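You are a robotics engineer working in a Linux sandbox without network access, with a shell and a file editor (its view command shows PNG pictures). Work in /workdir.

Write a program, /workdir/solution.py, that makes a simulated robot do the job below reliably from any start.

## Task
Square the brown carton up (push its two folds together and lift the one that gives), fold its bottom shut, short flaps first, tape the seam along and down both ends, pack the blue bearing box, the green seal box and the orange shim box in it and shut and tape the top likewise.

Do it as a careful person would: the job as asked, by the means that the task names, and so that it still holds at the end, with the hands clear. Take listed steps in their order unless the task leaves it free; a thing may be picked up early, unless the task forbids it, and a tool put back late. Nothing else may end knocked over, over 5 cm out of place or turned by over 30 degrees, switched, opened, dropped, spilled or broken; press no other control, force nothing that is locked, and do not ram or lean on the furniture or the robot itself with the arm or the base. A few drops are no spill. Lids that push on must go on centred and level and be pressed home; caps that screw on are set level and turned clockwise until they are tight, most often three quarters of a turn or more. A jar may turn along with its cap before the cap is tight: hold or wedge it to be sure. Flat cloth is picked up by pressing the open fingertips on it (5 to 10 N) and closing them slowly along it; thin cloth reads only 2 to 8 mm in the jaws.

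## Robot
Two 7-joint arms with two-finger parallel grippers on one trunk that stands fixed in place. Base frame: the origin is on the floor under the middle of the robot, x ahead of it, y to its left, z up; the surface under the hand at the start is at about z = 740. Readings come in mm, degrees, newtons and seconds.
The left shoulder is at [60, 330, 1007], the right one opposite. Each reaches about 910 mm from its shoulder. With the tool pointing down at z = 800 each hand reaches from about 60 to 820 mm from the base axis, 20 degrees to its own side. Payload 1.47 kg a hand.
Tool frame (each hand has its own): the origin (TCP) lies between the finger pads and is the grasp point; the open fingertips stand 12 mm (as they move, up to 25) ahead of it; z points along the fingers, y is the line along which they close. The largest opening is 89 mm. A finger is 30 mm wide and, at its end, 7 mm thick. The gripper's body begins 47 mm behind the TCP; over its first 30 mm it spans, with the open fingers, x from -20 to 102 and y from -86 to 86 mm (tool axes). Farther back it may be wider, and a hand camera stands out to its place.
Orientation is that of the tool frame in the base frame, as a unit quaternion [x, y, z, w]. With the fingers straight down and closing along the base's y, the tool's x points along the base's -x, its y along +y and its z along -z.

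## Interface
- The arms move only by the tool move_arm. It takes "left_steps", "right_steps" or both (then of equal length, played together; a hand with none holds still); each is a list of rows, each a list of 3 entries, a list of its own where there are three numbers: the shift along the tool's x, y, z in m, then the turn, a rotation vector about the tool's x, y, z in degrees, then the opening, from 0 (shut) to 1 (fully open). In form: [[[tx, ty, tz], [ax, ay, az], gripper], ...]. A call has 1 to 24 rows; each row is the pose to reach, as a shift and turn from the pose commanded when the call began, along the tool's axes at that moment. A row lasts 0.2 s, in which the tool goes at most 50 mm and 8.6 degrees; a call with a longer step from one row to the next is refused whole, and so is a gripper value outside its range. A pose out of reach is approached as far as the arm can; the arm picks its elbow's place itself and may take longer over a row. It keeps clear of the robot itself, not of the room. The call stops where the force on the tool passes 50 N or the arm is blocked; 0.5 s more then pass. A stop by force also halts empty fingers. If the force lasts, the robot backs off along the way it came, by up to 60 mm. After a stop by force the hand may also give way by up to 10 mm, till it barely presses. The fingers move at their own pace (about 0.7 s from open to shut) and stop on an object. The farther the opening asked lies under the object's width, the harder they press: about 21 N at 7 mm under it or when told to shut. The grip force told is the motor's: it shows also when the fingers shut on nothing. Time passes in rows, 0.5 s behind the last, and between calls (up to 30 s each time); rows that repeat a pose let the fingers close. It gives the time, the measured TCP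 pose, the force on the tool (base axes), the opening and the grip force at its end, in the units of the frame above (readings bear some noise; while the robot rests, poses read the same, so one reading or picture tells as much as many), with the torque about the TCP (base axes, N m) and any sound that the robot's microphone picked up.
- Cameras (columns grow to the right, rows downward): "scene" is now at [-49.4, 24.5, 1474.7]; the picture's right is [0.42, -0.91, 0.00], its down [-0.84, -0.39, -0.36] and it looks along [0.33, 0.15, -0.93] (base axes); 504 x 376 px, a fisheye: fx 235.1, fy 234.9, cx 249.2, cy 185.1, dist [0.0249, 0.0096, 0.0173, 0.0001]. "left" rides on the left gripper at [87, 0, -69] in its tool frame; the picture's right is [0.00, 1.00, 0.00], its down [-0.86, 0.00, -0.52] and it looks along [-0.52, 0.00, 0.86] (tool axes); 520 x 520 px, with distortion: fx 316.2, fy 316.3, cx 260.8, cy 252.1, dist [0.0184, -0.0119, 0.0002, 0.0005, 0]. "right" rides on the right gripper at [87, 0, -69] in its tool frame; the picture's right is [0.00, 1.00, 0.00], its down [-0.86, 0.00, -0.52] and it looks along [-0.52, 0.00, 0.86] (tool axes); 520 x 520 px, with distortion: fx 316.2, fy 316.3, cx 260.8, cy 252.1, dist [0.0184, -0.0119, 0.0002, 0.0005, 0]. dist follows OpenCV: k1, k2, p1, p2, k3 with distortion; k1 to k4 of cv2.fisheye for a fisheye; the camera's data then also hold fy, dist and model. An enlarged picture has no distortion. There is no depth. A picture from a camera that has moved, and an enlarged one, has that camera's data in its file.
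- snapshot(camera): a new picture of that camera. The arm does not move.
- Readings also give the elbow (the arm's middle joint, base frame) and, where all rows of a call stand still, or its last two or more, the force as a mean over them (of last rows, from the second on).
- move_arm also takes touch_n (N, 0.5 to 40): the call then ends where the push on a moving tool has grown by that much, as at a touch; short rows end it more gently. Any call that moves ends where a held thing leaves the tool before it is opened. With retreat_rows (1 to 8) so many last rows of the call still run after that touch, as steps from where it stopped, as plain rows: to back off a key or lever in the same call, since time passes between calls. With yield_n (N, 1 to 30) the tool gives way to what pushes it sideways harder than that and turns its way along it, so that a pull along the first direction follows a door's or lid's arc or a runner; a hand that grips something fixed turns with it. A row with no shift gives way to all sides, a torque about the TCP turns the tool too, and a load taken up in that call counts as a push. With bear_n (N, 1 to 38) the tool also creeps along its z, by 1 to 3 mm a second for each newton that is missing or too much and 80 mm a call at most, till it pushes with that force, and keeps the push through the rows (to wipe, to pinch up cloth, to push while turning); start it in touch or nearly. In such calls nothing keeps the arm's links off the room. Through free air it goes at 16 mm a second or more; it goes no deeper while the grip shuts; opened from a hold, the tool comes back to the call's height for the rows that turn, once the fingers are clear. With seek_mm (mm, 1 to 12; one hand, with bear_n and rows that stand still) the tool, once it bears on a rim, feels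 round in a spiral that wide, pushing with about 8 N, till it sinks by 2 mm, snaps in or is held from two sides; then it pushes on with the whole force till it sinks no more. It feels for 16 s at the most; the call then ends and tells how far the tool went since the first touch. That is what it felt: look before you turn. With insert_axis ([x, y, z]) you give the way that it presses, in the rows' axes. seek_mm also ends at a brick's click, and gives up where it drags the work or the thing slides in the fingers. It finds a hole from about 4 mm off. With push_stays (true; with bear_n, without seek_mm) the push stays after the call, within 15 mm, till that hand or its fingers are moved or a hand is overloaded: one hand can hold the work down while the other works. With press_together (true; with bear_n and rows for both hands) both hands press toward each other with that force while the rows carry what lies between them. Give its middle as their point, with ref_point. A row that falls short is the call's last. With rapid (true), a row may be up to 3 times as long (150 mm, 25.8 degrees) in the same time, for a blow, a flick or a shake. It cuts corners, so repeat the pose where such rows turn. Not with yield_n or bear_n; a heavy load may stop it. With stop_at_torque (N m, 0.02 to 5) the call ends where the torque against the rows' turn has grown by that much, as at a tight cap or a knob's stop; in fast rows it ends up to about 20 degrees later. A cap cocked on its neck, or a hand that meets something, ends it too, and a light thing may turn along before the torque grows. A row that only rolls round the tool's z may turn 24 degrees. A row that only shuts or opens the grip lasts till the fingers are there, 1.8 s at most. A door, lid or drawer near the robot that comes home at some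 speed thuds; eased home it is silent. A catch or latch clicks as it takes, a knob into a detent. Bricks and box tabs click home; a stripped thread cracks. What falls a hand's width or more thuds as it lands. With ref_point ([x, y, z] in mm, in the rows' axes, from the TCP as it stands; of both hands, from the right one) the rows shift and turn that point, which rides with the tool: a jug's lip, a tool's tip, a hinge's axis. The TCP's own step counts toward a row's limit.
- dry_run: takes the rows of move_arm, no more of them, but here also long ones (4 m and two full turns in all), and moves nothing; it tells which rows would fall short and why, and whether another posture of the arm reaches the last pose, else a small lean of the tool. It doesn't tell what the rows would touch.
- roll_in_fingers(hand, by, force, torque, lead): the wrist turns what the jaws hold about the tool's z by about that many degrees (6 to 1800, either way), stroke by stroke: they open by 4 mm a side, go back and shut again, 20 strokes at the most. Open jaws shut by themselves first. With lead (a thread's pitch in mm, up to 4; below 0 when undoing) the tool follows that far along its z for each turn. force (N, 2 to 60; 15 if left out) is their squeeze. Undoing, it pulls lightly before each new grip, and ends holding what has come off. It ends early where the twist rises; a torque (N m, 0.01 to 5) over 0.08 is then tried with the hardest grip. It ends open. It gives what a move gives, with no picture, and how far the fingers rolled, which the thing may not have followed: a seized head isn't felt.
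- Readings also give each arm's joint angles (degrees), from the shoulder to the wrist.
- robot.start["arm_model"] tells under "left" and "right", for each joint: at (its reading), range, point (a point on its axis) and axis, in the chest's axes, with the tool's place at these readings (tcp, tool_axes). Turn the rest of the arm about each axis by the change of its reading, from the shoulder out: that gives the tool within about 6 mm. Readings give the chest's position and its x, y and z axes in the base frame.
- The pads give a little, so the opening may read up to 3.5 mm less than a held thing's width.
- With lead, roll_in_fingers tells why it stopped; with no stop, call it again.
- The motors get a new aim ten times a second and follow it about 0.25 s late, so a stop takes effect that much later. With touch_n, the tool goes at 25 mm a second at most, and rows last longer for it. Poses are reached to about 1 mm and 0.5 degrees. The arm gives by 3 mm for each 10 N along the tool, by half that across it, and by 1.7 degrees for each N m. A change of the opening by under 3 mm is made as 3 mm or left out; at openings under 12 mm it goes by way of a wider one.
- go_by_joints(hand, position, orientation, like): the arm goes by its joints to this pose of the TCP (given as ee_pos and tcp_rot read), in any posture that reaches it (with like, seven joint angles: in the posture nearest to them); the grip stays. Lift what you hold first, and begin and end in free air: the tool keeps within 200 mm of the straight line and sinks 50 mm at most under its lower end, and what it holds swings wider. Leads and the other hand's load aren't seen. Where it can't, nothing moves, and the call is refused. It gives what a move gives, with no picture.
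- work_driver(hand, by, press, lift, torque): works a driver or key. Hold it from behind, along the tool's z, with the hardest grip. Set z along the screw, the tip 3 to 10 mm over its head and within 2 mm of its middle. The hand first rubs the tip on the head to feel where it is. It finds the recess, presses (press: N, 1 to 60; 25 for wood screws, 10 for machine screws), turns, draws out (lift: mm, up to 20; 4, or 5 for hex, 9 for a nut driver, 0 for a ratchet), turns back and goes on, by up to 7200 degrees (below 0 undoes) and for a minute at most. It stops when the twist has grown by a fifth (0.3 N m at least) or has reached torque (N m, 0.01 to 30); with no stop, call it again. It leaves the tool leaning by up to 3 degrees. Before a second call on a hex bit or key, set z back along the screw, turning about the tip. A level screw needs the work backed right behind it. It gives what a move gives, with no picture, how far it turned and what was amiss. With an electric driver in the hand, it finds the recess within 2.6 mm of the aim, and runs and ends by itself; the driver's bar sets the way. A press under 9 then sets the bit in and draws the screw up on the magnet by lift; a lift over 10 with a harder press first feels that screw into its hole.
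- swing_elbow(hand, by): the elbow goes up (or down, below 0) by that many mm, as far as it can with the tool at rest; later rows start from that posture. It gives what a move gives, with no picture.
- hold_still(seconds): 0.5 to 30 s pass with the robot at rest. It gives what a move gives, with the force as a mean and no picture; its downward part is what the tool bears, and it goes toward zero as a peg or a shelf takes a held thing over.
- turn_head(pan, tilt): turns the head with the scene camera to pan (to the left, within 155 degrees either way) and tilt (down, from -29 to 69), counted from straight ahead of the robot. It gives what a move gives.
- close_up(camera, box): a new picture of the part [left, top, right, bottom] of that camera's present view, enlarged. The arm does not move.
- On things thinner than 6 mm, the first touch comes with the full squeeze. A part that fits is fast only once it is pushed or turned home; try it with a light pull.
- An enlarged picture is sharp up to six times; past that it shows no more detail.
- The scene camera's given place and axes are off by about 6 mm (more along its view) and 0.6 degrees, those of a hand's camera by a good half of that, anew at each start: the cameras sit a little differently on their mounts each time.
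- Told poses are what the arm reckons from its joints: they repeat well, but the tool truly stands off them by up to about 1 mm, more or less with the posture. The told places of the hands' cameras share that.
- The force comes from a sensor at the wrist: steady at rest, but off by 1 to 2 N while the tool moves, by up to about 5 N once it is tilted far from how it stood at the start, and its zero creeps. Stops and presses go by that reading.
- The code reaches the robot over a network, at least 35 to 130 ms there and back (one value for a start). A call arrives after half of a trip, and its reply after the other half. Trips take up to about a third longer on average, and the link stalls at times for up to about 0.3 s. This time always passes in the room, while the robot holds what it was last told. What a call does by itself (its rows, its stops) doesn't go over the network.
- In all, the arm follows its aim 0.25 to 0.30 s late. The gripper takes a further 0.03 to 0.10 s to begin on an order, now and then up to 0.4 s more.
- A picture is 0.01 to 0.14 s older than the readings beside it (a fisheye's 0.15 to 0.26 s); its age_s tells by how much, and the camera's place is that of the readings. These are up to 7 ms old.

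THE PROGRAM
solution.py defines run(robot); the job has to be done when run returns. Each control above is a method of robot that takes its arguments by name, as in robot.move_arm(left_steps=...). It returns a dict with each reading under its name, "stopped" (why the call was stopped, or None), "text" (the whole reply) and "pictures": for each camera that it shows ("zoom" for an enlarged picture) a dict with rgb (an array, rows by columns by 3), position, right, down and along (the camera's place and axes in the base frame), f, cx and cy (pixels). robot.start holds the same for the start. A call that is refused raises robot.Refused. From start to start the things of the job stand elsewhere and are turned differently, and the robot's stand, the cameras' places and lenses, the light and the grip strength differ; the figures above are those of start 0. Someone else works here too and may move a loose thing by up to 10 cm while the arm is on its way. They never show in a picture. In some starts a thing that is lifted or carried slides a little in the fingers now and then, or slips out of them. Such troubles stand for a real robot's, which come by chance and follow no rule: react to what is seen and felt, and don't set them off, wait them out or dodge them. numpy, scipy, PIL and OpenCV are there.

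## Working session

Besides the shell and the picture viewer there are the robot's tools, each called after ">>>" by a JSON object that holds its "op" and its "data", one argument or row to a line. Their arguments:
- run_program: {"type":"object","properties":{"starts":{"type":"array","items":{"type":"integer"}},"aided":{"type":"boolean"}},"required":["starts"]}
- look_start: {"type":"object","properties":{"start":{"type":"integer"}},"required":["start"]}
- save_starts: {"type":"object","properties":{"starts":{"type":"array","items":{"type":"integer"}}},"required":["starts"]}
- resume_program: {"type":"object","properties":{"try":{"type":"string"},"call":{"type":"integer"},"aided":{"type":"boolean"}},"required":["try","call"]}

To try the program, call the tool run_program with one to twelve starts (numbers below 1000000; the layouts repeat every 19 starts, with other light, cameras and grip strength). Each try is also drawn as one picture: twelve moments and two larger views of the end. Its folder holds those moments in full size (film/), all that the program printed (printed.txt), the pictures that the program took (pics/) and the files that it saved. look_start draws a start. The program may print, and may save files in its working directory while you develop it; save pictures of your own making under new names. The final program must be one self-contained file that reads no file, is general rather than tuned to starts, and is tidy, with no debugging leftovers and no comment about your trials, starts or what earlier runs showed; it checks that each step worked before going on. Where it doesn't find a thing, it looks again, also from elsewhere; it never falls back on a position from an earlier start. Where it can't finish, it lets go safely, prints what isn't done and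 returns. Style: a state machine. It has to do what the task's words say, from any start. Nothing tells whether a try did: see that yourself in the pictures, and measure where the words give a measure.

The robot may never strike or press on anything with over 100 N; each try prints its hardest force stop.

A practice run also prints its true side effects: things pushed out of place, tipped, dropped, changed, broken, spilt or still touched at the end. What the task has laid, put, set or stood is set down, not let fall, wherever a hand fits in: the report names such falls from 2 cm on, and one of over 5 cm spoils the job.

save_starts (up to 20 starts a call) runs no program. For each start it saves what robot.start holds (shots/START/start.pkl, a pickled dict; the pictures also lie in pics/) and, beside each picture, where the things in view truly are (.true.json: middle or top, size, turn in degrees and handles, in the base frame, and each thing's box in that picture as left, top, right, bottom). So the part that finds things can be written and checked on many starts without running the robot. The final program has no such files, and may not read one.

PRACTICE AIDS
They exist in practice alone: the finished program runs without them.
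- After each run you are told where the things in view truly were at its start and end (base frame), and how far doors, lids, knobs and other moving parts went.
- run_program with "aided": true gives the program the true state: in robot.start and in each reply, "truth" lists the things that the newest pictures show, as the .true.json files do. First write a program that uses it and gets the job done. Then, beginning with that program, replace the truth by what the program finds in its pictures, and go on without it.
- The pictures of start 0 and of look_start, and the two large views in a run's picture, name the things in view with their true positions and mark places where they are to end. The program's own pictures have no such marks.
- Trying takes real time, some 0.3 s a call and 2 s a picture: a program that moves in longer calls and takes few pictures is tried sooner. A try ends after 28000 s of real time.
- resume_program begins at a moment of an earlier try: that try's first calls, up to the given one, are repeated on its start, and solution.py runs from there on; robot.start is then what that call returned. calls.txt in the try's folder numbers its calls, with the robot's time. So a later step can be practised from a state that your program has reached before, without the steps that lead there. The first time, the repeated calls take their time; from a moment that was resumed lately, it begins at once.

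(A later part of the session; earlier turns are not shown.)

```bash
cd /workdir && cat src/a_base.py
```

```text
"""Erect the carton, tape its bottom, pack three boxes in it and tape its top.

Lengths are in mm, angles in degrees, forces in N, all in the base frame unless said otherwise.
"""
import math
from collections import Counter, namedtuple

import cv2
import numpy as np
from scipy.spatial.transform import Rotation

UP = np.array([0.0, 0.0, 1.0])
TABLE = 740.0
HANDS = ("left", "right")
SHOULDERS = {"left": (60, 330, 1007), "right": (60, -330, 1007)}
FULL_OPENING = 88.9

Pose = namedtuple("Pose", "p R grip")     # TCP, tool axes as columns, opening from 0 to 1
Place = namedtuple("Place", "x y yaw")    # of a thing on the table


class Trouble(Exception):
    """A step did not work; it may be tried again."""


class Redirect(Exception):
    """The carton is seen at another stage of the job; the argument is the state that goes on from there."""


# ---------------------------------------------------------------- geometry

def sin(angle):
    return math.sin(math.radians(angle))


def cos(angle):
    return math.cos(math.radians(angle))


def wrap(angle, period=360):
    return (angle + period / 2) % period - period / 2


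def unit(v):
    return np.asarray(v, float) / np.linalg.norm(v)


def heading(yaw):
    return np.array([cos(yaw), sin(yaw), 0.0])


def at(place, z):
    return np.array([place.x, place.y, z], float)


def apart(a, b):
    return math.hypot(a[0] - b[0], a[1] - b[1])


def near(a, b, mm, degrees):
    return apart(a, b) < mm and abs(wrap(a.yaw - b.yaw)) < degrees


def between(a, b, f):
    return Place(a.x + (b.x - a.x) * f, a.y + (b.y - a.y) * f, a.yaw + wrap(b.yaw - a.yaw) * f)


def rotation(axis, angle):
    return Rotation.from_rotvec(unit(axis) * angle, degrees=True).as_matrix()


def turn_between(first, second):
    """Rotation vector from one orientation to another, in the first one's axes."""
    return Rotation.from_matrix(first.T @ second).as_rotvec(degrees=True)


def axes(z, x):
    """Tool axes with the fingers along z and the camera toward x."""
    z = unit(z)
    x = unit(x - z * (x @ z))
    return np.column_stack([x, np.cross(z, x), z])


def leaning(toward, angle):
    """Tool axes with the fingers pointing down and by `angle` toward a level direction, the camera behind."""
    return axes(toward * sin(angle) - UP * cos(angle), -toward)


def raised(pose, by):
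    return pose._replace(p=pose.p + UP * by)


def backed(pose, by):
    return pose._replace(p=pose.p - pose.R[:, 2] * by)


def tip_reach(grip):
    """How far the fingertips stand ahead of the TCP; they swing on links of 55 mm."""
    return math.sqrt(55 ** 2 - (grip * FULL_OPENING / 2 - 8.2) ** 2) - 30.1


def tips_at(point, R, grip):
    return Pose(point - R[:, 2] * tip_reach(grip), R, grip)


def edge_at(point, R, grip):
    """The pose with the fingertips' leading edge (away from the camera) at a point."""
    return tips_at(point + R[:, 0] * 15, R, grip)


def tips_on(point, normal, R, grip, gap=0.0):
    """The pose whose fingertips just touch a plane (or stand `gap` off it), their middle over a point."""
    reach = 13.5 * abs(normal @ R[:, 0]) + (grip * FULL_OPENING / 2 + 5) * abs(normal @ R[:, 1])
    return tips_at(point + normal * (gap + reach), R, grip)


def subdivide(starts, paths, step, turn):
    """Cuts paths that are played together into rows of at most `step` mm and `turn` degrees."""
    rows = [[] for _ in paths]
    for i in range(max(len(path) for path in paths)):
        goals = [path[min(i, len(path) - 1)] for path in paths]
        turns = [turn_between(a.R, b.R) for a, b in zip(starts, goals)]
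        count = math.ceil(max(1, max(np.linalg.norm(b.p - a.p) for a, b in zip(starts, goals)) / step,
                              max(np.linalg.norm(t) for t in turns) / turn))
        for out, a, b, t in zip(rows, starts, goals, turns):
            for f in np.linspace(0, 1, count + 1)[1:]:
                R = a.R @ Rotation.from_rotvec(t * f, degrees=True).as_matrix()
                out.append(Pose(a.p + (b.p - a.p) * f, R, b.grip))
        starts = goals
    return rows


# ---------------------------------------------------------------- arm model

class Arm:
    """Kinematics of one arm, to foresee its posture along a path."""

    ELBOW_LIMIT = 403.0     # nothing keeps the left elbow off the wall beside it, so it stays within this y
    PLAIN = np.array([0.0, -17, 0, 105, 0, 88, 0])      # the hand high before its shoulder, pointing down

    def __init__(self, start, hand):
        model = start["arm_model"][hand]
        chest, origin = np.array(start["chest axes"], float).T, np.array(start["chest position"], float)
        self.side = 1 if hand == "left" else -1
        self.zero = np.array(model["at"], float)
        self.low, self.high = np.array(model["range"], float).T
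        self.points = np.array(model["point"], float) @ chest.T + origin
        self.axes = np.array([unit(a) for a in model["axis"]]) @ chest.T
        self.tcp = chest @ np.array(model["tcp"], float) + origin
        self.tool = Rotation.from_matrix(chest @ np.array(model["tool_axes"], float).T).as_matrix()

    def forward(self, q):
        """TCP, tool axes, and each joint's point and axis."""
        turns = Rotation.from_rotvec(self.axes * np.radians(q - self.zero)[:, None]).as_matrix()
        R, t, points, spins = np.eye(3), np.zeros(3), np.zeros((7, 3)), np.zeros((7, 3))
        for i in range(7):
            points[i], spins[i] = R @ self.points[i] + t, R @ self.axes[i]
            R = R @ turns[i]
            t = points[i] - R @ self.points[i]
        return R @ self.tcp + t, R @ self.tool, points, spins

    def solve(self, pose, q, rounds=12, elbow_y=None):
        """Joint angles for a pose by the least joint motion, as the arm does it, or None."""
        for _ in range(rounds):
            p, R, points, spins = self.forward(q)
            error = np.r_[(pose.p - p) / 200, Rotation.from_matrix(pose.R @ R.T).as_rotvec()]
            J = np.vstack([np.cross(spins, p - points).T / 200, spins.T])
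            if elbow_y is not None:
                error = np.r_[error, (elbow_y - points[3, 1]) / 400]
                J = np.vstack([J, np.r_[np.cross(spins[:3], points[3] - points[:3])[:, 1] / 400, np.zeros(4)]])
            if np.abs(error).max() < 3e-3:
                return q
            change = J.T @ np.linalg.solve(J @ J.T + 1e-3 * np.eye(len(J)), error)
            q = np.clip(q + np.degrees(change * min(1, 0.4 / np.abs(change).max())), self.low, self.high)
        return None

    def elbow_out(self, q):
        _, _, points, spins = self.forward(q)
        return points[3, 1] + 65 * spins[3, 1]

    def strain(self, q, elbow_limit):
        """Zero for a posture that is short of a stretch and clear of the joints' ends, the wall and the table."""
        margin = np.minimum(q - self.low, self.high - q).min()
        wall = max(0, self.elbow_out(q) - elbow_limit) if self.side > 0 else 0
        return 4 * (max(0, 7 - margin) + max(0, 46 - q[3]) + wall) + max(0, 1030 - self.forward(q)[2][3, 2])

    def sag(self, q, goal, start):
        """How far the tool hangs too low on a way by the joints; the leaflet stands tall at the table's back."""
        p, first = self.forward(q)[0], self.forward(start)[0]
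        floor = 1040 if p[0] > max(goal.p[0], first[0], 620) + 20 else min(goal.p[2], first[2], 980) - 15
        return max(0, floor - p[2])

    def foresee(self, q, path):
        """The worst strain along a path of poses, from the joint angles q on."""
        limit = max(self.ELBOW_LIMIT, self.elbow_out(q) + 0.5)
        worst = 0.0
        for pose in subdivide([Pose(*self.forward(q)[:2], 0)], [path], 30, 7)[0]:
            q = self.solve(pose, q)
            if q is None:
                return math.inf
            worst = max(worst, self.strain(q, limit))
        return worst

    def best_posture(self, now, path):
        """(strain, joint angles) of the elbow-up posture at path[0] that suits the way there and the rest best."""
        shoulder = self.points[0]
        wrist = path[0].p - path[0].R[:, 2] * 200 - shoulder
        bearing = -self.side * math.degrees(math.atan2(wrist[1], wrist[0]))
        limit = max(self.ELBOW_LIMIT, self.elbow_out(now) + 0.5)
        best = (math.inf, math.inf, None)
        for roll in (-110, 0, 110):
            plain = self.solve(path[0], np.array([bearing, 10, 0, 100, 0, 70, roll], float), 40)
            if plain is None or plain[5] < 0:
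                continue
            elbow = self.forward(plain)[2][3, 1]
            for inward in (0, 30, 60, 100, -40):
                q = self.solve(path[0], plain, 40, elbow - self.side * inward)
                if q is None:
                    continue
                way = [now + (q - now) * f for f in np.linspace(0.1, 1, 10)]
                strain = max(self.strain(part, limit) + self.sag(part, path[0], now) for part in way)
                strain = max(strain, self.strain(q, self.ELBOW_LIMIT))
                cost = 0.03 * abs(q[2]) + 0.01 * abs(q[6] - now[6])
                if strain + cost < best[0]:
                    strain = max(strain, self.foresee(q, path))
                    if strain + cost < best[0]:
                        best = (strain + cost, strain, q)
        return best[1:]


# ---------------------------------------------------------------- motion

class Body:
    """The robot's controls, in terms of poses in the base frame."""

    def __init__(self, robot):
        self.robot = robot
        self.reply = robot.start
        self.arms = {hand: Arm(robot.start, hand) for hand in HANDS}
        self.pose = {hand: self.measured(hand)._replace(grip=self.width(hand) / FULL_OPENING) for hand in HANDS}
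        self.holds = dict.fromkeys(HANDS, False)
        self.heard = ""

    def call(self, name, **arguments):
        try:
            reply = getattr(self.robot, name)(**arguments)
        except self.robot.Refused as refusal:
            raise Trouble(f"{name} was refused: {refusal}") from None
        if "left_ee_pos" in reply:
            self.reply = reply
        self.heard += str(reply.get("heard") or "")
        return reply

    def measured(self, hand):
        return Pose(np.array(self.reply[hand + "_ee_pos"], float),
                    Rotation.from_quat(self.reply[hand + "_tcp_rot"]).as_matrix(), None)

    def joints(self, hand):
        return np.array(self.reply[hand + "_joint angles"], float)

    def force(self, hand):
        return np.array(self.reply[hand + "_wrist_force"], float)

    def width(self, hand):
        return min(FULL_OPENING, self.reply[hand + "_width"])

    def settle(self, *hands):
        """Takes the measured pose as the commanded one."""
        for hand in hands:
            self.pose[hand] = self.measured(hand)._replace(grip=self.pose[hand].grip)

    def move(self, step=45, turn=8, dwell=0, touch=None, **paths):
        """Plays lists of poses (left=..., right=...) together; True if it ended at a touch of `touch` N."""
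        hands = list(paths)
        rows = subdivide([self.pose[hand] for hand in hands], list(paths.values()), step, turn)
        rows = {hand: poses + poses[-1:] * dwell for hand, poses in zip(hands, rows)}
        while rows[hands[0]]:
            left = len(rows[hands[0]])
            count = math.ceil(left / math.ceil(left / 24))
            arguments = {} if touch is None else {"touch_n": touch}
            for hand in hands:
                base = self.pose[hand]
                arguments[hand + "_steps"] = [
                    [(base.R.T @ (row.p - base.p) / 1000).tolist(), turn_between(base.R, row.R).tolist(),
                     float(row.grip)] for row in rows[hand][:count]]
            reply = self.call("move_arm", **arguments)
            for hand in hands:
                self.pose[hand] = rows[hand][count - 1]
            why = reply["stopped"]
            if why or "out of reach" in reply["text"]:
                self.settle(*hands)
                if not why:
                    raise Trouble("a pose was out of reach")
                if touch is not None and "as was asked" in why:
                    return True
                if "left the tool" not in why:
                    raise Trouble(why)
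                self.check_holds()
                count = max(1, min(range(count), key=lambda i: sum(self.off(hand, rows[hand][i]) for hand in hands)))
            rows = {hand: poses[count:] for hand, poses in rows.items()}
        self.check_holds()
        return False

    def both(self, pairs, **options):
        return self.move(left=[pair[0] for pair in pairs], right=[pair[1] for pair in pairs], **options)

    def approach(self, **paths):
        """Moves through air that ought to be free, slowly enough to stop at a touch."""
        if self.move(**paths, step=15, touch=8):
            raise Trouble("a hand met something on its way")

    def approach_both(self, pairs):
        self.approach(left=[pair[0] for pair in pairs], right=[pair[1] for pair in pairs])

    def off(self, hand, pose):
        now = self.pose[hand]
        return np.linalg.norm(pose.p - now.p) + 3 * np.linalg.norm(turn_between(now.R, pose.R))

    def check_holds(self):
        for hand in HANDS:
            if self.holds[hand] and self.width(hand) < self.holds[hand] - 5:
                self.holds[hand] = False
                raise Trouble(f"what the {hand} hand held has slipped out")

    def set_grip(self, hand, grip):
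        self.move(**{hand: [self.pose[hand]._replace(grip=grip)]}, dwell=3)

    def go_by_joints(self, hand, posture, pose=None, splits=2):
        """Goes to a posture, or to a pose in about that posture.  A way that is refused is tried in halves."""
        p, R = (pose or self.arms[hand].forward(posture))[:2]
        try:
            reply = self.call("go_by_joints", hand=hand, position=p.tolist(), like=posture.tolist(),
                              orientation=Rotation.from_matrix(R).as_quat().tolist())
        except Trouble:
            if not splits:
                raise
            self.go_by_joints(hand, (self.joints(hand) + posture) / 2, None, splits - 1)
            return self.go_by_joints(hand, posture, pose, splits - 1)
        self.settle(hand)
        if reply["stopped"]:
            raise Trouble(reply["stopped"])
        self.check_holds()

    def swivel(self, hand, posture):
        """Brings the elbow round to where it is in a posture, with the tool at rest."""
        if abs(self.joints(hand)[2] - posture[2]) > 12:
            self.go_by_joints(hand, posture, self.pose[hand])

    def unwind(self, hand):
        """Gets out of any posture: the arm goes up first, then the wrist turns the fingers down."""
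        self.go_by_joints(hand, np.r_[Arm.PLAIN[:4], self.joints(hand)[4:]])
        self.go_by_joints(hand, Arm.PLAIN)

    def plan(self, hand, path):
        """(strain, posture to take first or None) for following a path of poses."""
        arm, now = self.arms[hand], self.joints(hand)
        direct = arm.foresee(now, path)
        awkward = now[5] < 0 or abs(now[2]) > 50 or arm.strain(now, Arm.ELBOW_LIMIT) > 0
        if direct > 0 or awkward or np.linalg.norm(turn_between(self.pose[hand].R, path[0].R)) > 120:
            strain, posture = arm.best_posture(now, path)
            if strain <= direct + 5:
                return strain, posture
        return direct, None

    def prepare(self, **paths):
        """Takes each hand through free air to its path's first pose, in a posture that can follow the rest."""
        for hand, path in paths.items():
            strain, posture = self.plan(hand, path)
            if strain > 40 and np.abs(self.joints(hand) - Arm.PLAIN).max() > 10:
                self.unwind(hand)
                strain, posture = self.plan(hand, path)
            if strain > 40:
                raise Trouble(f"the {hand} arm has no posture for the way")
            if posture is not None:
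                self.go_by_joints(hand, posture, path[0])
        far = {hand: path[:1] for hand, path in paths.items()
               if self.off(hand, path[0]) > 3 or abs(path[0].grip - self.pose[hand].grip) > 0.01}
        if far:
            self.move(**far, dwell=1)
            self.settle(*far)

    def prepare_both(self, pairs):
        self.prepare(left=[pair[0] for pair in pairs], right=[pair[1] for pair in pairs])
```

```bash
cd /workdir && cat src/b_view.py src/c_sight.py; ls dev; cat dev/build.py; cat dev/x_slip.py; cat /tmp/r.py /tmp/m.py
```

```text
# ---------------------------------------------------------------- pictures

def ramp(value, low, high):
    return np.clip((value - low) / (high - low), 0, 1).astype(np.float32)


class View:
    """A picture with its camera, and its colours against the table's grey."""

    def __init__(self, picture, slack=0.0):
        self.rgb = picture["rgb"]
        self.slack = slack      # how far a thing's size may seem off in it
        self.position = np.array(picture["position"], float)
        self.axes = np.column_stack([picture["right"], picture["down"], picture["along"]])
        self.focal = np.array([picture["f"], picture.get("fy", picture["f"])], float)
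        self.centre = np.array([picture["cx"], picture["cy"]], float)
        self.fisheye = picture.get("model") == "fisheye"
        self.dist = np.array(picture.get("dist", np.zeros(5)), float)
        light = np.log(cv2.GaussianBlur(self.rgb.astype(np.float32), (0, 0), 0.8) + 10)
        tint = light[..., ::2] - light[..., 1:2]
        usable, grey = tint[::4, ::4][(light[::4, ::4, 1] > 4) & (light[::4, ::4, 1] < 5.55)], np.zeros(2)
        for radius in (0.22, 0.12, 0.07, 0.05):
            alike = usable[np.linalg.norm(usable - grey, axis=1) < radius]
            grey = np.median(alike, axis=0) if len(alike) > 100 else grey
        self.light, self.red, self.blue = light.mean(axis=2), tint[..., 0] - grey[0], tint[..., 1] - grey[1]

    def project(self, points):
        local = (points - self.position) @ self.axes
        n = local[..., :2] / np.maximum(local[..., 2:], 10)
        r, k = np.linalg.norm(n, axis=-1, keepdims=True) + 1e-9, self.dist
        if self.fisheye:
            t = np.arctan(r)
            n = n / r * t * (1 + k[0] * t ** 2 + k[1] * t ** 4 + k[2] * t ** 6 + k[3] * t ** 8)
        else:
            r2 = np.minimum(r * r, 2.5)
            n = n * (1 + k[0] * r2 + k[1] * r2 * r2)
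        return n * self.focal + self.centre

    def on_level(self, pixels, z):
        K = np.array([[self.focal[0], 0, self.centre[0]], [0, self.focal[1], self.centre[1]], [0, 0, 1]])
        undistort = cv2.fisheye.undistortPoints if self.fisheye else cv2.undistortPoints
        n = undistort(np.asarray(pixels, float).reshape(-1, 1, 2), K, self.dist)[:, 0]
        rays = np.c_[n, np.ones(len(n))] @ self.axes.T
        return self.position + rays * (z - self.position[2]) / np.minimum(rays[:, 2:], -1e-3)

    def scale(self, point):
        """Pixels to the mm at a point."""
        return self.focal[0] / max(50, (point - self.position) @ self.axes[:, 2])

    def shows(self, pixels):
        return ((pixels > 1) & (pixels < np.array(self.rgb.shape[1::-1]) - 2)).all(axis=-1)

    def mask(self, colour):
        """From 0 to 1 for each pixel: how surely it has one of the COLOURS."""
        hues, strengths = np.degrees(np.arctan2(self.blue, self.red)), np.hypot(self.red, self.blue)
        return np.max([ramp(strengths, weak, strong) * ramp(np.abs(wrap(hues - hue)), spread + 6, spread)
                       for hue, spread, weak, strong in COLOURS[colour]], axis=0)


def sample(image, pixels):
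    flat = pixels.reshape(-1, pixels.shape[-2], 2).astype(np.float32)
    return cv2.remap(image, flat, None, cv2.INTER_LINEAR, borderMode=cv2.BORDER_REPLICATE).reshape(pixels.shape[:-1])


def block(xs, ys, zs):
    return np.array([(x, y, z) for x in xs for y in ys for z in zs], float)


def disc(x, y, radius, zs):
    return np.array([(x + radius * cos(a), y + radius * sin(a), z) for a in range(0, 360, 15) for z in zs])


def posed(points, poses):
    """Points of a model, set at each of the poses (x, y, z, yaw)."""
    poses = np.asarray(poses, float)[..., None, :]
    c, s = np.cos(np.radians(poses[..., 3])), np.sin(np.radians(poses[..., 3]))
    x, y, z = points.T
    return np.stack([c * x - s * y, s * x + c * y, z + 0 * c], axis=-1) + poses[..., :3]


def outline(view, solids, pose):
    """Model points on the rim of what convex solids cover in a picture, and the outward directions there."""
    cover = np.zeros(view.rgb.shape[:2], np.float32)
    points, normals = [], []
    for solid in solids:
        shape = view.project(posed(solid, pose))
        hull = cv2.convexHull(shape.astype(np.float32), returnPoints=False)[:, 0]
        cv2.fillConvexPoly(cover, np.round(shape[hull] * 8).astype(np.int32), 1, shift=3)
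        for a, b in zip(hull, np.roll(hull, -1)):
            side = shape[b] - shape[a]
            count = min(40, round(np.linalg.norm(side) / 4))
            points += [solid[a] + (solid[b] - solid[a]) * (i + 0.5) / count for i in range(count)]
            normals += [unit([side[1], -side[0]]) for _ in range(count)]
    if not points:
        return np.zeros((0, 3)), np.zeros((0, 2))
    points, normals = np.array(points), np.array(normals)
    beyond = view.project(posed(points, pose)) + 3 * normals
    keep = view.shows(beyond) & (sample(cover, beyond) < 0.5)
    return points[keep], normals[keep]


def fit(sights, solids, pose, span, rounds=5):
    """Moves a model, within `span` of a pose (x, y, z, yaw), till its outline lies on the rim of the masks.

    sights are pairs of a view and a mask. Returns the pose and how well it fits, from 0 to 1.
    """
    pose, span = np.array(pose, float), np.array(span, float)
    grid = np.array(np.meshgrid(*[np.linspace(-1, 1, 7) if s else [0] for s in span])).reshape(4, -1).T
    quality = 0.0
    for _ in range(rounds):
        poses = pose + grid * span
        total, count = np.zeros(len(poses)), 0
        for view, mask in sights:
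            points, normals = outline(view, solids, pose)
            if len(points):
                gap = max(1.5, max(span[0] / 3, view.slack) * view.scale(pose[:3]))
                soft, pixels = cv2.GaussianBlur(mask, (0, 0), gap / 2), view.project(posed(points, poses))
                total += (sample(soft, pixels - normals * gap) - sample(soft, pixels + normals * gap)).sum(axis=1)
                count += len(points)
        if count < 8:
            return pose, 0.0
        pose, quality, span = poses[total.argmax()], total.max() / count, span / 2.2
    return pose, quality


def blobs(mask, join):
    """The convex hulls of a mask's patches, largest first; patches nearer than `join` pixels count as one."""
    solid = cv2.morphologyEx((mask > 0.5).astype(np.uint8), cv2.MORPH_CLOSE, np.ones((join, join), np.uint8))
    contours = cv2.findContours(solid, cv2.RETR_EXTERNAL, cv2.CHAIN_APPROX_NONE)[0]
    return sorted((cv2.convexHull(c)[:, 0] for c in contours if len(c) > 8), key=cv2.contourArea, reverse=True)


# ---------------------------------------------------------------- the things

# hue, its spread, and the strengths between which a pixel comes to count
COLOURS = {"brown": [(-59, 9, 0.08, 0.26)], "red": [(-8, 14, 0.25, 0.5)],
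           "blue": [(125, 22, 0.1, 0.3)], "green": [(-148, 22, 0.1, 0.3)],
           "orange": [(-35, 9, 0.15, 0.3), (-46, 8, 0.5, 0.7)], "amber": [(-42, 6, 0.12, 0.25), (-56, 11, 0.48, 0.65)]}
BOX_SIZES = {"green": (75, 58, 20), "orange": (70, 48, 24), "blue": (56, 56, 36)}
Box = namedtuple("Box", "x y yaw size")

# The carton, in axes with x along its length.  Flat, its printed side lies toward +x.
LENGTH, WIDTH, WALL, FLAP, CARD = 226.0, 156.0, 96.0, 76.0, 3.0
SHORT_HINGE_DROP = 4.0      # the short flaps hinge this much lower than the long ones
FLAT_LENGTH, FLAT_WIDTH = 370.0, WALL + 2 * FLAP
FLAT = [block((-182, 32), (-124, 124), (1, 3)), block((-32, 182), (-124, 124), (5, 9)),
        block((-182, 182), (-117, 117), (3, 7))]
SLEEVE = [block((-111, 111), (-117, 117), (2, WIDTH - 3)), block((-107, 107), (-124, 124), (1, 3)),
          block((-107, 107), (-124, 124), (WIDTH - 5, WIDTH - 3))]
LYING = [solid + np.outer(solid[:, 2] - WIDTH / 2, (0.1, 0, 0)) for solid in SLEEVE]      # it springs back askew
ON_ITS_SIDE = [np.minimum(solid, (math.inf, WALL / 2 + 5, math.inf)) for solid in SLEEVE]      # its bottom shut

# The tape gun on its side, in axes with x toward its nose.
HUB, HANDLE_Y, HANDLE_WIDTH, GUN_MIDDLE = (36.5, 9.4), -17.5, 21.4, 29.0
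HANDLE = block((-152, -23), (HANDLE_Y - HANDLE_WIDTH / 2, HANDLE_Y + HANDLE_WIDTH / 2), (16.5, 41.5))
RED_PARTS = [HANDLE, disc(*HUB, 36.5, [53])]
ROLL, ROLLER = disc(*HUB, 53, (5, 53)), disc(141, -52, 12, (5, 53))
WHOLE_GUN = [HANDLE, ROLL, ROLLER, np.vstack([block([68], [52], (5, 53)), block((148, 150), [-44], (5, 53))])]
# The ways in which it can lie: its roll about the nose and its pitch; where along the handle it is then gripped;
# by how much it is to be tipped toward lying hub up, and how far to the side the edge lies that it tips over.
Rest = namedtuple("Rest", "roll pitch grip tip edge")
HUB_UP, HUB_DOWN = Rest(0, 0, -42, 0, 0), Rest(180, 0, -75, 74, -63)
RESTS = [HUB_UP, HUB_DOWN, Rest(-90, 20.5, -85, 42, -24), Rest(-90, -51, -130, 42, -24), Rest(90, 7, -70, -42, 24)]
Gun = namedtuple("Gun", "x y yaw rest")
FINGERS = [block((-14, 14.5), (side * 44.6, side * 51), (-8, 11)) for side in (1, -1)]


def standing(hinge, short, long):
    """The carton with its upper hinges at a height and its upper flaps folded in by these angles."""
    z = hinge - TABLE
    solids = [block((-LENGTH / 2, LENGTH / 2), (-WIDTH / 2, WIDTH / 2), (4, z))]
    for side in (1, -1):
        solids.append(np.array([(side * (LENGTH / 2 - r * sin(short) - t), y, z - SHORT_HINGE_DROP + r * cos(short))
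                                for r in (0, FLAP) for y in (-73, 73) for t in (0, CARD)]))
        solids.append(np.array([(x, side * (WIDTH / 2 - r * sin(long) - t), z + r * cos(long))
                                for r in (0, FLAP) for x in (-110, 110) for t in (0, CARD)]))
    return solids


def resting(points, rest):
    """Points of the gun's model as it lies in one of its RESTS."""
    R, middle = rotation((0, -1, 0), rest.pitch) @ rotation((1, 0, 0), rest.roll), UP * GUN_MIDDLE
    height = max(GUN_MIDDLE, -((np.vstack(WHOLE_GUN) - middle) @ R.T)[:, 2].min())
    return (points - middle) @ R.T + UP * height


def cuboid(size):
    return block((-size[0] / 2, size[0] / 2), (-size[1] / 2, size[1] / 2), (0, size[2]))


def on_table(place):
    return place.x, place.y, TABLE, place.yaw


def in_reach(point):
    return 200 < point[0] < 880 and -680 < point[1] < 480


def patches(view, colour, height, least, most):
    """(hull, middle) of each patch of a colour on the table whose area (mm squared) lies within the bounds."""
    found = []
    for hull in blobs(view.mask(colour), max(3, round(7 * view.scale(view.on_level(view.centre, TABLE)[0])))):
        ground = view.on_level(hull, TABLE + height)
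        moments = cv2.moments(ground[:, :2].astype(np.float32))
        if least < moments["m00"] < most:
            middle = np.array([moments["m10"], moments["m01"]]) / moments["m00"]
            if in_reach(middle):
                found.append((hull, middle))
    return found


def best_fit(sights, solids, starts, span):
    """(Place, quality) of the best fit from several starting places."""
    rough = max((fit(sights, solids, on_table(start), span, 2) for start in starts), key=lambda result: result[1])
    pose, quality = fit(sights, solids, rough[0], np.array(span) / 2, 5)
    return Place(pose[0], pose[1], wrap(pose[3])), quality


def find_box(view, colour, where, least=0.5):
    """The box of a colour, upright or fallen on a side, at a point for which where(point) holds; or None."""
    a, b, c = BOX_SIZES[colour]
    best, best_quality = None, least
    for hull, middle in [patch for patch in patches(view, colour, c / 2, 0.3 * a * b, 3.5 * a * b) if where(patch[1])]:
        mask = cv2.fillConvexPoly(np.zeros(view.rgb.shape[:2], np.float32), hull, 1)
        mask = np.maximum(mask, view.mask(colour) * cv2.dilate(mask, np.ones((5, 5))))
        for size, doubt in (((a, b, c), 0.0), ((a, c, b), 0.12), ((b, c, a), 0.12)):
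            if best_quality + doubt < 0.85:
                starts = [Place(*middle, yaw) for yaw in range(0, 180, 30)]
                place, quality = best_fit([(view, mask)], [cuboid(size)], starts, (14, 14, 0, 16))
                if quality - doubt > best_quality:
                    best, best_quality = Box(*place, size), quality - doubt
    return best


def find_gun(view, likely=HUB_UP):
    """The tape gun, or None.  Hub up, its red parts tell its place best; else its roll has to tell how it lies."""
    def best(rest, mask, solids, anchor):
        solids, anchor = [resting(solid, rest) for solid in solids], resting(anchor.mean(axis=0), rest)
        starts = [Place(*(middle - rotation(UP, yaw)[:2] @ anchor), yaw)
                  for _, middle in patches(view, "red", anchor[2], 600, 12000)[:3] for yaw in range(0, 360, 12)]
        starts = [start for start in starts if view.shows(view.project(posed(solids[0].mean(axis=0), on_table(start))))]
        if not starts:
            return 0.0, None
        place, quality = best_fit([(view, mask)], solids, starts, (15, 15, 0, 8))
        return quality, Gun(*place, rest)

    quality, gun = best(HUB_UP, view.mask("red"), RED_PARTS, RED_PARTS[1])
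    if quality > 0.6:
        return gun
    whole, view.slack = np.maximum(view.mask("red"), view.mask("amber")), 5
    shown = {HUB_UP: [HANDLE, ROLL], HUB_DOWN: [np.minimum(HANDLE, (-45, 0, 99)), ROLL[ROLL[:, 1] > 22]]}
    fits = [(quality, gun)] + [best(rest, whole, shown.get(rest, WHOLE_GUN), HANDLE) for rest in RESTS]
    quality, gun = max(fits, key=lambda fit: fit[0] + 0.08 * bool(fit[1] and fit[1].rest == likely))
    return gun if quality > 0.4 else None


def find_flat(view):
    """The flat carton, or None.  Its print tells its ends apart."""
    area = FLAT_LENGTH * FLAT_WIDTH
    for _, middle in patches(view, "brown", 5, 0.5 * area, 2 * area)[:1]:
        starts = [Place(*middle, yaw) for yaw in range(0, 180, 15)]
        place, quality = best_fit([(view, view.mask("brown"))], FLAT, starts, (45, 45, 0, 9))
        if quality > 0.45:
            panel = block(range(20, 160, 3), range(-30, 31, 3), [9])
            ends = [place._replace(yaw=wrap(place.yaw + turn)) for turn in (0, 180)]
            return max(ends, key=lambda end: sample(view.light, view.project(posed(panel, on_table(end)))).std())
    return None


def find_erected(view, shapes, last):
    """The carton in one of these shapes, somewhere near its last place, or None."""
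    starts = [Place(last.x + x, last.y + y, last.yaw + turn)
              for x in range(-120, 121, 60) for y in range(-120, 121, 60) for turn in (-50, -25, 0, 25, 50)]
    sights = [(view, view.mask("brown"))]
    place, quality = max((best_fit(sights, solids, starts, (36, 36, 0, 14)) for solids in shapes), key=lambda f: f[1])
    return place if quality > 0.55 else None


def free_depth(view):
    """How far ahead the table's middle is free, up to the white leaflet that stands on it."""
    xs, ys = np.arange(450, 900, 5), np.arange(-260, 161, 5)
    pixels = view.project(block(xs, ys, [TABLE])).reshape(len(xs), len(ys), 2)
    light, plain = sample(view.light, pixels), sample(np.hypot(view.red, view.blue), pixels) < 0.15
    white = plain & (light > np.percentile(light[plain], 35) + 0.22)
    rows = np.flatnonzero(cv2.erode(white.astype(np.uint8), np.ones((1, 17), np.uint8), borderValue=0).any(axis=1))
    return xs[rows[0]] if len(rows) else xs[-1]


def handle_in_jaws(view, tool):
    """(along x, along z, pitch) of the gun's handle in the tool's axes, by how wide it looks; or None."""
    widths = view.mask("red")[:, 140:380].sum(axis=1)
    rows = np.arange(10, 280, 5)
    if widths[rows].min() < 50:
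        return None
    tint = (view.red + view.blue)[330:475, 250:280].mean(axis=1)        # it drops where the handle ends
    end = 334 + np.argmax(np.convolve(tint, [-1] * 4 + [0] + [1] * 4, "valid"))
    camera, down, along = np.array([view.position - tool.p, *view.axes.T[1:]]) @ tool.R
    rays = along + np.outer((np.r_[rows, end] - view.centre[1]) / view.focal[1], down)
    points = camera + rays[:-1] * (view.focal[0] * HANDLE_WIDTH / widths[rows])[:, None]
    slope, z = np.polyfit(points[:, 0], points[:, 2], 1)
    depth = (z + slope * camera[0] - camera[2]) / (rays[-1, 2] - slope * rays[-1, 0])
    return np.array([camera[0] + rays[-1, 0] * depth, z, -math.degrees(math.atan(slope))])


def taped(view, place, top, end):
    """Whether tape, a stronger brown than the card, covers both flaps along half the seam and runs down that end."""
    tint = view.red - view.blue
    for xs, zs in ((end * np.arange(0, 106, 5), [top]), ([end * LENGTH / 2], top - np.arange(8, 36, 3))):
        strip, card = (sample(tint, view.project(posed(block(xs, ys, zs), (place.x, place.y, 0, place.yaw))))
                       for ys in ((-9, 9), (-55, 55)))
        if np.mean(strip > np.median(card) + 0.15) < 0.9:
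            return False
    return True


class Eyes:
    """The three cameras, with what has been learned of how they sit."""

    def __init__(self, body):
        self.body = body
        self.mounts = {}                    # each hand camera's place in its tool's axes
        self.scene_error = np.zeros(3)
        self.wide = None

    def aim_head(self, pan, tilt):
        self.body.call("turn_head", pan=pan, tilt=tilt)
        self.wide = View(self.body.call("snapshot", camera="scene")["pictures"]["scene"])

    def scene(self, x, y):
        """An enlarged picture of the table around a point."""
        size = np.array(self.wide.rgb.shape[1::-1])
        middle = np.clip(self.wide.project(np.array([x, y, TABLE])), 86, size - 86)
        box = [int(value + side * 85) for side in (-1, 1) for value in middle]
        view = View(self.body.call("close_up", camera="scene", box=box)["pictures"]["zoom"], slack=5)
        view.position -= self.scene_error
        return view

    def hand(self, hand, slack=0.0):
        """A hand camera's picture.  The first clear one of the open fingers tells where that camera sits."""
        view = View(self.body.call("snapshot", camera=hand)["pictures"][hand], slack)
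        tool = self.body.measured(hand)
        if hand not in self.mounts and self.body.width(hand) > FULL_OPENING - 1:
            dark = ramp(view.light - np.median(view.light), -0.4, -1.1)
            pose, quality = fit([(view, dark)], [finger @ tool.R.T for finger in FINGERS], (*tool.p, 0), (9, 9, 9, 0), 7)
            if quality > 0.29:
                self.mounts[hand] = tool.R.T @ (view.position - pose[:3])
        if hand in self.mounts:
            view.position = tool.p + tool.R @ self.mounts[hand]
        return view
build.py
cam.py
e1.py
e2.py
e3.py
ed.py
fake.py
film.py
fl.py
gun.py
gun2.py
kin.py
last.sh
lay.py
lg.py
lib0.py
lib1.py
mk.sh
model.py
off.py
p0.py
p1.py
p2.py
pic.py
sq.py
st.py
sv.py
t.py
t10.py
t11.py
t12.py
t13.py
t2.py
t3.py
t4.py
t5.py
t6.py
t7.py
t8.py
t9.py
tile.py
tp.py
wrap.py
x_slip.py
z_survey.py
"""build.py [final] [resume=run:call] [stop=state:side]"""
import sys,glob,py_compile
s=''.join(open(f).read() for f in sorted(glob.glob('/workdir/src/[a-e]_*.py')))
A=dict((a.split('=')+[''])[:2] for a in sys.argv[1:])
if 'final' not in A:
    x=''
    if 'resume' in A:
        r,c=A['resume'].split(':'); d=glob.glob(f'/workdir/runs/{r}*')[0]
        x+=open('/workdir/dev/model.py').read()+'\nRESUME=%r; _N[0]=%s\n'%(open(f'{d}/state{c}.pkl','rb').read(),A.get('n',c))
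    if 'stop' in A: x+='STOP=%r\n'%(tuple(A['stop'].split(':')),)
    if 'extra' in A: x+=open(A['extra']).read()
    s+=open('/workdir/dev/wrap.py').read().replace('#SETTINGS',x)
open('/workdir/solution.py','w').write(s); py_compile.compile('/workdir/solution.py',doraise=True)
import random as _random
_RNG=[]; _DROPS=Counter(); HAZ={'right':1/75,'left':1/80}
_c3=Body.call
def _c4(s,name,**k):
    if not _RNG: _RNG.append(_random.Random(int(s.robot.start['right_ee_pos'][0]*70+s.robot.start['left_ee_pos'][1]*13)))
    for h in HANDS:
        rows=k.get(h+'_steps'); key=(h,_NOW[1]) if h=='right' else h
        if name=='move_arm' and rows and s.holds[h] and _NOW[0] in('lift_gun','lay_gun_down','pack','clear') and _DROPS[key]<(1 if h=='right' else 2) and not ('left_steps' in k and 'right_steps' in k):
            for i,row in enumerate(rows):
                z=(s.pose[h].p+s.pose[h].R@row[0]*1000)[2]
                if z>(870 if h=='right' else 805) and _RNG[0].random()<HAZ[h]:
                    _DROPS[key]+=1; log('INJECT',h,_NOW[0])
                    _c3(s,name,**{h+'_steps':rows[:i+1]}); o=[[0,0,0],[0,0,0]]
                    r=dict(_c3(s,name,**{h+'_steps':[o+[1 if h=='right' else min(1,row[2]+0.2)]]*8+[o+[row[2]]]*6}))
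                    r['stopped']='the held thing left the tool'; return r
    return _c3(s,name,**k)
Body.call=_c4
import re,glob,numpy as np,math
s=lambda a:math.sin(math.radians(a)); c=lambda a:math.cos(math.radians(a))
for f in sorted(glob.glob('runs/0[45][08]_*/log.txt')):
    L=open(f).read().split('\n')
    for i,l in enumerate(L):
        if 'STATE tape' not in l: continue
        see=[x for x in L[:i] if ' see ' in x][-1]
        m=re.search(r'-> \w+ \((\S+)\).*C\((\S+)\) (\S+)/',see)
        if not m: continue
        E=np.array(eval(m[1]),float); C=np.array(eval(m[2]),float); yaw=float(m[3])
        w=-np.array([c(E[2]),s(E[2])]); top=914 if 'bottom' in l else 840
        J=[np.array(x.split('[')[1].strip('] ').split(),float) for x in L[:i] if 'jaws [' in x][-2:]
        R=[];k=0;segs=[[]]
        for x in L[i+1:]:
            if 'STATE' in x or 'TROUBLE' in x: break
            if ' mo l' in x:
                if segs[-1]: segs.append([])
            m=re.search(r'mo r\((\S+)\) F\((\S+)\)',x)
            if m: segs[-1].append((np.array(eval(m[1]),float),np.array(eval(m[2]),float),x))
        def rol(p,t): return ((p[:2]-C[:2])@w-(183*s(t)-33*c(t)), p[2]-top-(183*c(t)+33*s(t)))
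        o='%s %s vis%+.0f slip%s '%(f[5:16].ljust(11),l.split()[3][:3],(E[:2]-C[:2])@w,(J[1]-J[0]).round(0))
        a=[q for q in segs[0][1:] if q[0][2]<top+100]
        o+=' wall %.0f'%rol(a[-1][0],-40)[0] if a else ''
        o+=' mid %.0f'%rol(segs[0][-1][0],9)[0]
        if len(segs)>1:
            o+=' end %.0f,%.0f F%s'%(*rol(segs[1][-1][0],55),segs[1][-1][1])
        if len(segs)>2: o+=' n%d far %.0f'%(len(segs[2]),rol(segs[2][-2][0],58)[0])
        print(o,'FAIL' if 'TROUBLE' in x else '')
exec(open('/workdir/dev/pic.py').read())
ims=[]
for run,l,r,pl,top in(('040','217_left','218_right',Place(499,-30,-59),914),('041','215_left','216_right',Place(498,-28,-59),914),('043','419_left','420_right',Place(500,-34,-59),840)):
    for n,e in((l,-1),(r,1)):
        v=hand(run,n); ys=np.arange(-85,85,.5); zs=top-np.arange(-10,110,.5)
        P=posed(block([e*114],ys,zs),(pl.x,pl.y,0,pl.yaw)); px=v.project(P).reshape(len(ys),len(zs),2).transpose(1,0,2)
        im=cv2.remap(v.rgb,px.astype(np.float32),None,cv2.INTER_LINEAR).astype(float); im=np.clip(im*110/np.median(im),0,255).astype(np.uint8).copy()
        for d in range(0,101,10): cv2.line(im,(0,20+2*d),(30 if d%50 else 70,20+2*d),(0,255,0),1)
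        ims.append(im)
show([ims[i] for i in(0,2,4,1,3,5)],3,k=1.3)
```

```bash
cd /workdir && ls runs | tail -12 && cat dev/wrap.py && cat dev/ed.py && cat dev/pic.py && f=$(ls -d runs/052*13*)/log.txt && awk '/STATE tape/{p=1} /STATE lay_gun/{p=0} p' $f | cut -c1-170 | sed -n 30,90p
```

```text
050_start7
050_start8
050_start9
051_start18
052_start13
052_start14
052_start15
052_start18
052_start2
052_start6
052_start7
052_start8


# ================= development wrapper
import pickle as _pk, traceback as _tb
_LOG=open('log.txt','w',buffering=1); _T={}; _N=[0]
def log(*a): print(_N[0],*a,file=_LOG)
def _r(v): return '('+','.join('%d'%round(x) for x in v)+')'
_call=Body.call
def _call2(s,name,**k):
    try: r=_call(s,name,**k)
    finally: _N[0]+=1
    for t in r.get('truth',[]):
        o=_T.get(t['name']); _T[t['name']]=t
        if o and not any(s.holds.values()) and t['name'].split()[-1] in('box','gun','leaflet') and np.linalg.norm(np.subtract(o['centre'],t['centre']))>8: log('  moved',t['name'],_r(o['centre']),_r(t['centre']),t['yaw'],t['tilt'])
    if name in('move_arm','go_by_joints','swing_elbow'):
        hs=[h for h in HANDS if h+'_steps' in k or k.get('hand')==h]
        w=s.arms['left'].elbow_out(s.joints('left'))
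        log('   ',name[:2],*[h[0]+_r(s.measured(h).p)+' F'+_r(s.force(h))+' w%.0f'%s.width(h)+' q'+_r(s.joints(h)) for h in hs],'WALL%d'%w if w>406 else '',(r['stopped'] or '')[:70],r.get('heard') or '',*[l.strip()[:110] for l in r['text'].split('\n') if 'out of reach' in l or 'would meet' in l])
    return r
Body.call=_call2
def _truth():
    c=_T.get('brown carton'); b=_T.get('brown carton back wall'); o=''
    if c and b: o='C'+_r((np.array(c['centre'])+b['centre'])/2)+' %d/%d'%(c['yaw'],c['tilt'])
    return o+' '+' '.join(n.split()[2][0]+n.split()[3][0].upper()+'%d'%t['now'] for n,t in sorted(_T.items()) if 'now' in t and abs(t['now'])>1.5 and n.split()[2:4] not in(['back','wall'],['right','wall']))
_bf=best_fit; _last=[]
def best_fit(*a):
    _last.append(_bf(*a)); return _last[-1]
_ofe=Job.match_carton
def _ofe2(s,stages,place):
    _last.clear(); r=_ofe(s,stages,place); log('  see',_r(place),'->',r[0] and r[0].state,r[1] and _r(r[1]),*['%.2f'%l[1] for l in _last],_truth()); return r
Job.match_carton=_ofe2
_tp=taped
def taped(*a):
    r=_tp(*a); log('  taped',r); return r
def _wrapfind(f,name):
    def g(view,*a,**k):
        r=f(view,*a,**k); t=next((t for n,t in _T.items() if n.startswith(name or a[0])),None)
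        log('  find',name or a[0],r and _r(r[:3]),r and tuple(r[3])[:3] or '',t and _r([*t['centre'],t['yaw'],t['tilt']])); return r
    return g
find_box=_wrapfind(find_box,None); find_gun=_wrapfind(find_gun,'red tape')
_hij=handle_in_jaws
def handle_in_jaws(*a):
    r=_hij(*a); log('  jaws',None if r is None else r.round(1)); return r
_KEEP=lambda j:{k:v for k,v in vars(j).items() if k not in('body','eyes','views','roller')}
def _plain(v): return tuple(map(_plain,v)) if isinstance(v,tuple) else {a:_plain(b) for a,b in v.items()} if isinstance(v,dict) else v
_NOW=[None,None]
class _Spy:
    def __init__(s,job): s.job=job
    def __getattr__(s,name):
        f=getattr(s.job,name)
        if not callable(f) or name=='let_go': return f
        def g():
            j=s.job; _NOW[:]=name,j.side; log('STATE',name,j.side,j.body.reply.get('clock'))
            st={k:_plain(v) for k,v in _KEEP(j).items() if k!='way_back'}
            _pk.dump((name,st,j.eyes.mounts,j.eyes.scene_error),open('state%d.pkl'%_N[0],'wb'))
            if name==STOP[0] and j.side==STOP[1]: return 'done'
            try: return f()
            except Trouble as e: log('TROUBLE',e); raise
        return g
STOP=(None,None); RESUME=None
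#SETTINGS
def run(robot):
    state='survey'
    if RESUME: robot.start['arm_model']=MODEL['arm_model']
    job=Job(robot)
    if RESUME:
        state,st,job.eyes.mounts,job.eyes.scene_error=_pk.loads(RESUME)
        for k,v in st.items(): setattr(job,k,({a:Box(*b) for a,b in v.items()} if isinstance(v,dict) else {}) if k in('boxes','packed') else Gun(*v[:3],Rest(*v[3]) if v[3:] else HUB_UP) if k in('gun','gun_home') and v else Place(*v) if isinstance(v,tuple) and len(v)==3 else v)
        job.eyes.aim_head(0,50)
    finish(_Spy(job),state); log('END',job.body.reply.get('clock'),job.eyes.mounts.keys())
def sub(f,a,b):
    f='/workdir/src/'+{'a':'a_base','b':'b_view','c':'c_sight','d':'d_poses','e':'e_job'}[f]+'.py'
    s=open(f).read(); assert s.count(a)==1,(f,a,s.count(a)); open(f,'w').write(s.replace(a,b))
import sys,json,glob,pickle; sys.path.insert(0,'/workdir/dev')
from PIL import Image
_s=''.join(open(f).read() for f in sorted(glob.glob('/workdir/src/[a-e]_*.py'))); open('/tmp/all.py','w').write(_s); exec(compile(_s,'/tmp/all.py','exec'))
def path(run,name): return glob.glob(f'/workdir/runs/{run}/pics/{name}*.png' if run[-1]=='/' else f'/workdir/runs/{run}*/pics/{name}*.png')[0]
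def load(run,name=None,slack=0):
    f=path(run,name) if name else run; d=json.load(open(f[:-3]+'json')); d['rgb']=np.array(Image.open(f).convert('RGB')); return View(d,slack)
def draw(view,solids,pose,im=None,col=(0,255,0)):
    im=view.rgb.copy() if im is None else im
    pts,_=outline(view,solids,np.array(pose,float))
    if len(pts):
        for p in view.project(posed(pts,pose)): cv2.circle(im,tuple(int(round(x)) for x in p),1,col,-1)
    return im
def show(ims,cols=3,out='/tmp/t.png',k=1):
    ims=[np.dstack([(i*255).astype(np.uint8)]*3) if i.ndim==2 else i for i in ims]
    h=max(i.shape[0] for i in ims); w=max(i.shape[1] for i in ims); cols=min(cols,len(ims))
    W=np.zeros((h*((len(ims)+cols-1)//cols),w*cols,3),np.uint8)
    for n,i in enumerate(ims): W[h*(n//cols):h*(n//cols)+i.shape[0],w*(n%cols):w*(n%cols)+i.shape[1]]=i
    Image.fromarray(cv2.resize(W,None,fx=k,fy=k,interpolation=cv2.INTER_AREA)).save(out)
CAM=np.column_stack([[0,1,0],[-0.857,0,-0.515],[-0.515,0,0.857]])
def hand(run,name,slack=0):
    v=load(run,name,slack); d=f'/workdir/runs/{run}' if run[-1]=='/' else glob.glob(f'/workdir/runs/{run}*')[0]
    f=max(glob.glob(d+'/state*.pkl'),key=lambda f:int(f.split('state')[-1][:-4])); m=pickle.load(open(f,'rb'))[2]
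    R=v.axes@CAM.T; h=name.split('_')[1]
    if h in m: v.position=v.position+R@(m[h]-[87,0,-69])
    return v
181     mo r(365,187,1045) F(1,1,3) w22 q(54,39,38,105,62,-85,-107)   
182     mo r(360,193,1044) F(-1,3,1) w22 q(56,39,36,104,62,-84,-106)   
183     mo r(360,195,1044) F(0,2,-1) w22 q(56,40,36,104,63,-84,-106)   
184     mo r(358,198,1043) F(0,1,-4) w22 q(57,40,36,103,63,-84,-106)   
185     mo r(358,199,1035) F(-1,4,-4) w22 q(57,41,36,103,62,-84,-105)   
186     mo r(360,194,1023) F(-2,6,-4) w22 q(59,40,32,106,62,-83,-101)   rip
187     mo r(361,192,1004) F(-2,6,-4) w22 q(59,42,31,106,61,-84,-98)   rip
188     mo r(361,192,986) F(-2,6,-4) w22 q(62,43,26,107,61,-83,-95)   rip
189     mo r(389,144,1031) F(-1,5,-5) w22 q(50,27,32,122,61,-73,-73)   snap
367 STATE tape top 748.9
368     mo r(630,-274,912) F(0,0,-4) w22 q(-3,45,-12,125,-47,-83,55)   
369     mo r(623,-263,913) F(2,-3,-4) w22 q(-2,43,-12,127,-45,-83,52)   rip, snap, rip
370     mo r(623,-262,913) F(3,-4,-4) w22 q(-2,43,-12,128,-45,-83,52)   
371     mo r(621,-260,935) F(3,-4,-5) w22 q(-1,39,-12,129,-46,-81,53)   snap, rip
372     mo r(621,-259,956) F(3,-5,-5) w22 q(-1,35,-13,131,-47,-79,54)   rip
373     mo r(609,-237,989) F(1,-2,-1) w22 q(3,27,-13,136,-44,-75,47)   rip
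374     mo r(591,-205,1015) F(0,0,-4) w22 q(9,18,-13,143,-39,-70,34)   
375     mo r(591,-205,1015) F(1,-1,-2) w22 q(9,18,-13,143,-39,-70,33)   
376     mo r(571,-170,1029) F(1,0,2) w22 q(15,13,-12,148,-30,-67,20)   
377     mo r(534,-104,1038) F(1,0,3) w22 q(26,7,-5,154,-8,-64,-1)   rip, rip
378     mo r(507,-58,1039) F(1,0,3) w22 q(34,7,1,154,7,-64,-12)   rip, rip
379     mo l(463,27,875) F(0,0,-1) w48 q(34,3,3,137,31,19,128)   
380     mo l(507,212,956) F(0,0,0) w44 q(20,11,-16,106,24,81,46)   
381     mo r(507,-56,1038) F(0,0,5) w22 q(35,7,1,154,8,-64,-12)   
382     mo r(482,-12,1038) F(0,0,4) w22 q(42,9,6,152,22,-65,-22)   rip
383     mo r(457,32,1036) F(1,0,3) w22 q(49,12,10,146,35,-67,-34)   rip
384     mo r(424,89,1024) F(1,0,3) w22 q(61,20,9,137,47,-70,-52)   rip
385     mo r(400,133,1007) F(0,0,1) w22 q(67,29,9,127,54,-73,-66)   rip
386     mo r(380,168,981) F(0,1,1) w22 q(73,38,8,118,58,-76,-80)   
387     mo l(517,68,881) F(1,0,0) w44 q(30,23,-12,102,31,69,54)   
388     mo l(518,67,866) F(-3,1,12) w46 q(30,25,-12,102,32,67,53)   
389     mo r(376,176,975) F(1,0,3) w22 q(74,40,7,116,59,-76,-82)   rip
390     mo r(371,184,972) F(1,0,3) w22 q(75,41,7,113,60,-77,-84)   
391     mo r(368,188,972) F(0,0,2) w22 q(75,42,7,112,60,-77,-85)   
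392     mo r(364,194,971) F(-1,3,0) w22 q(76,42,8,111,61,-76,-84)   
393     mo r(365,195,971) F(0,1,-4) w22 q(76,42,8,111,61,-76,-84)   
394     mo r(363,197,967) F(-3,5,6) w22 q(76,44,7,110,61,-77,-85)   
395     mo r(362,196,963) F(-7,13,16) w22 q(76,44,7,111,59,-78,-83)   
396     mo r(362,197,942) F(-5,11,13) w26 q(76,48,6,110,58,-79,-82)   
397     mo r(360,200,923) F(-7,12,11) w30 q(77,51,6,108,58,-80,-81)   
398     mo r(388,153,957) F(0,1,-4) w22 q(68,38,10,123,53,-77,-56)   
440 STATE tape top 892.4
441     mo r(630,-274,912) F(0,0,-4) w22 q(-3,45,-13,124,-47,-83,55)   
442     mo r(623,-264,913) F(3,-4,-4) w22 q(-1,44,-13,127,-46,-83,52)   rip
443     mo r(622,-263,914) F(4,-5,-4) w22 q(-1,43,-13,127,-45,-83,52)   snap, rip
444     mo r(622,-262,936) F(4,-5,-5) w22 q(-1,39,-13,129,-46,-81,53)   snap, rip
445     mo r(621,-261,957) F(3,-5,-6) w22 q(-1,35,-13,130,-47,-79,55)   rip
446     mo r(609,-239,989) F(2,-1,-3) w22 q(3,27,-14,136,-45,-75,48)   rip
447     mo r(592,-207,1016) F(0,0,-4) w22 q(9,19,-14,142,-40,-70,34)   
448     mo r(591,-207,1015) F(1,0,-3) w22 q(9,19,-14,142,-39,-71,34)   
449     mo r(591,-207,1015) F(1,-1,-1) w22 q(9,19,-14,142,-39,-71,34)   
450     mo r(571,-172,1028) F(0,0,1) w22 q(15,12,-13,148,-31,-67,21)   
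451     mo r(533,-104,1037) F(1,0,3) w22 q(27,7,-6,154,-8,-64,0)   rip, rip
452     mo r(506,-58,1038) F(1,0,4) w22 q(35,6,0,155,7,-64,-11)   rip, rip
453     mo l(464,26,875) F(0,0,-1) w49 q(34,4,2,137,32,18,128)  stopped in row 4 (left hand): the held thing left the tool; the comman 
454     mo l(464,26,875) F(0,0,-1) w49 q(34,4,2,137,32,19,127)   
455     mo l(508,211,957) F(0,-1,-1) w45 q(20,11,-16,106,24,81,45)   
456     mo r(506,-56,1038) F(0,0,1) w22 q(35,7,0,154,8,-64,-12)   
457     mo r(481,-13,1038) F(1,0,3) w22 q(42,9,5,152,22,-65,-22)   rip
458     mo r(456,32,1036) F(1,1,3) w22 q(50,12,9,147,35,-67,-34)   rip
459     mo r(423,89,1024) F(1,1,2) w22 q(58,21,12,137,47,-71,-52)   rip
```

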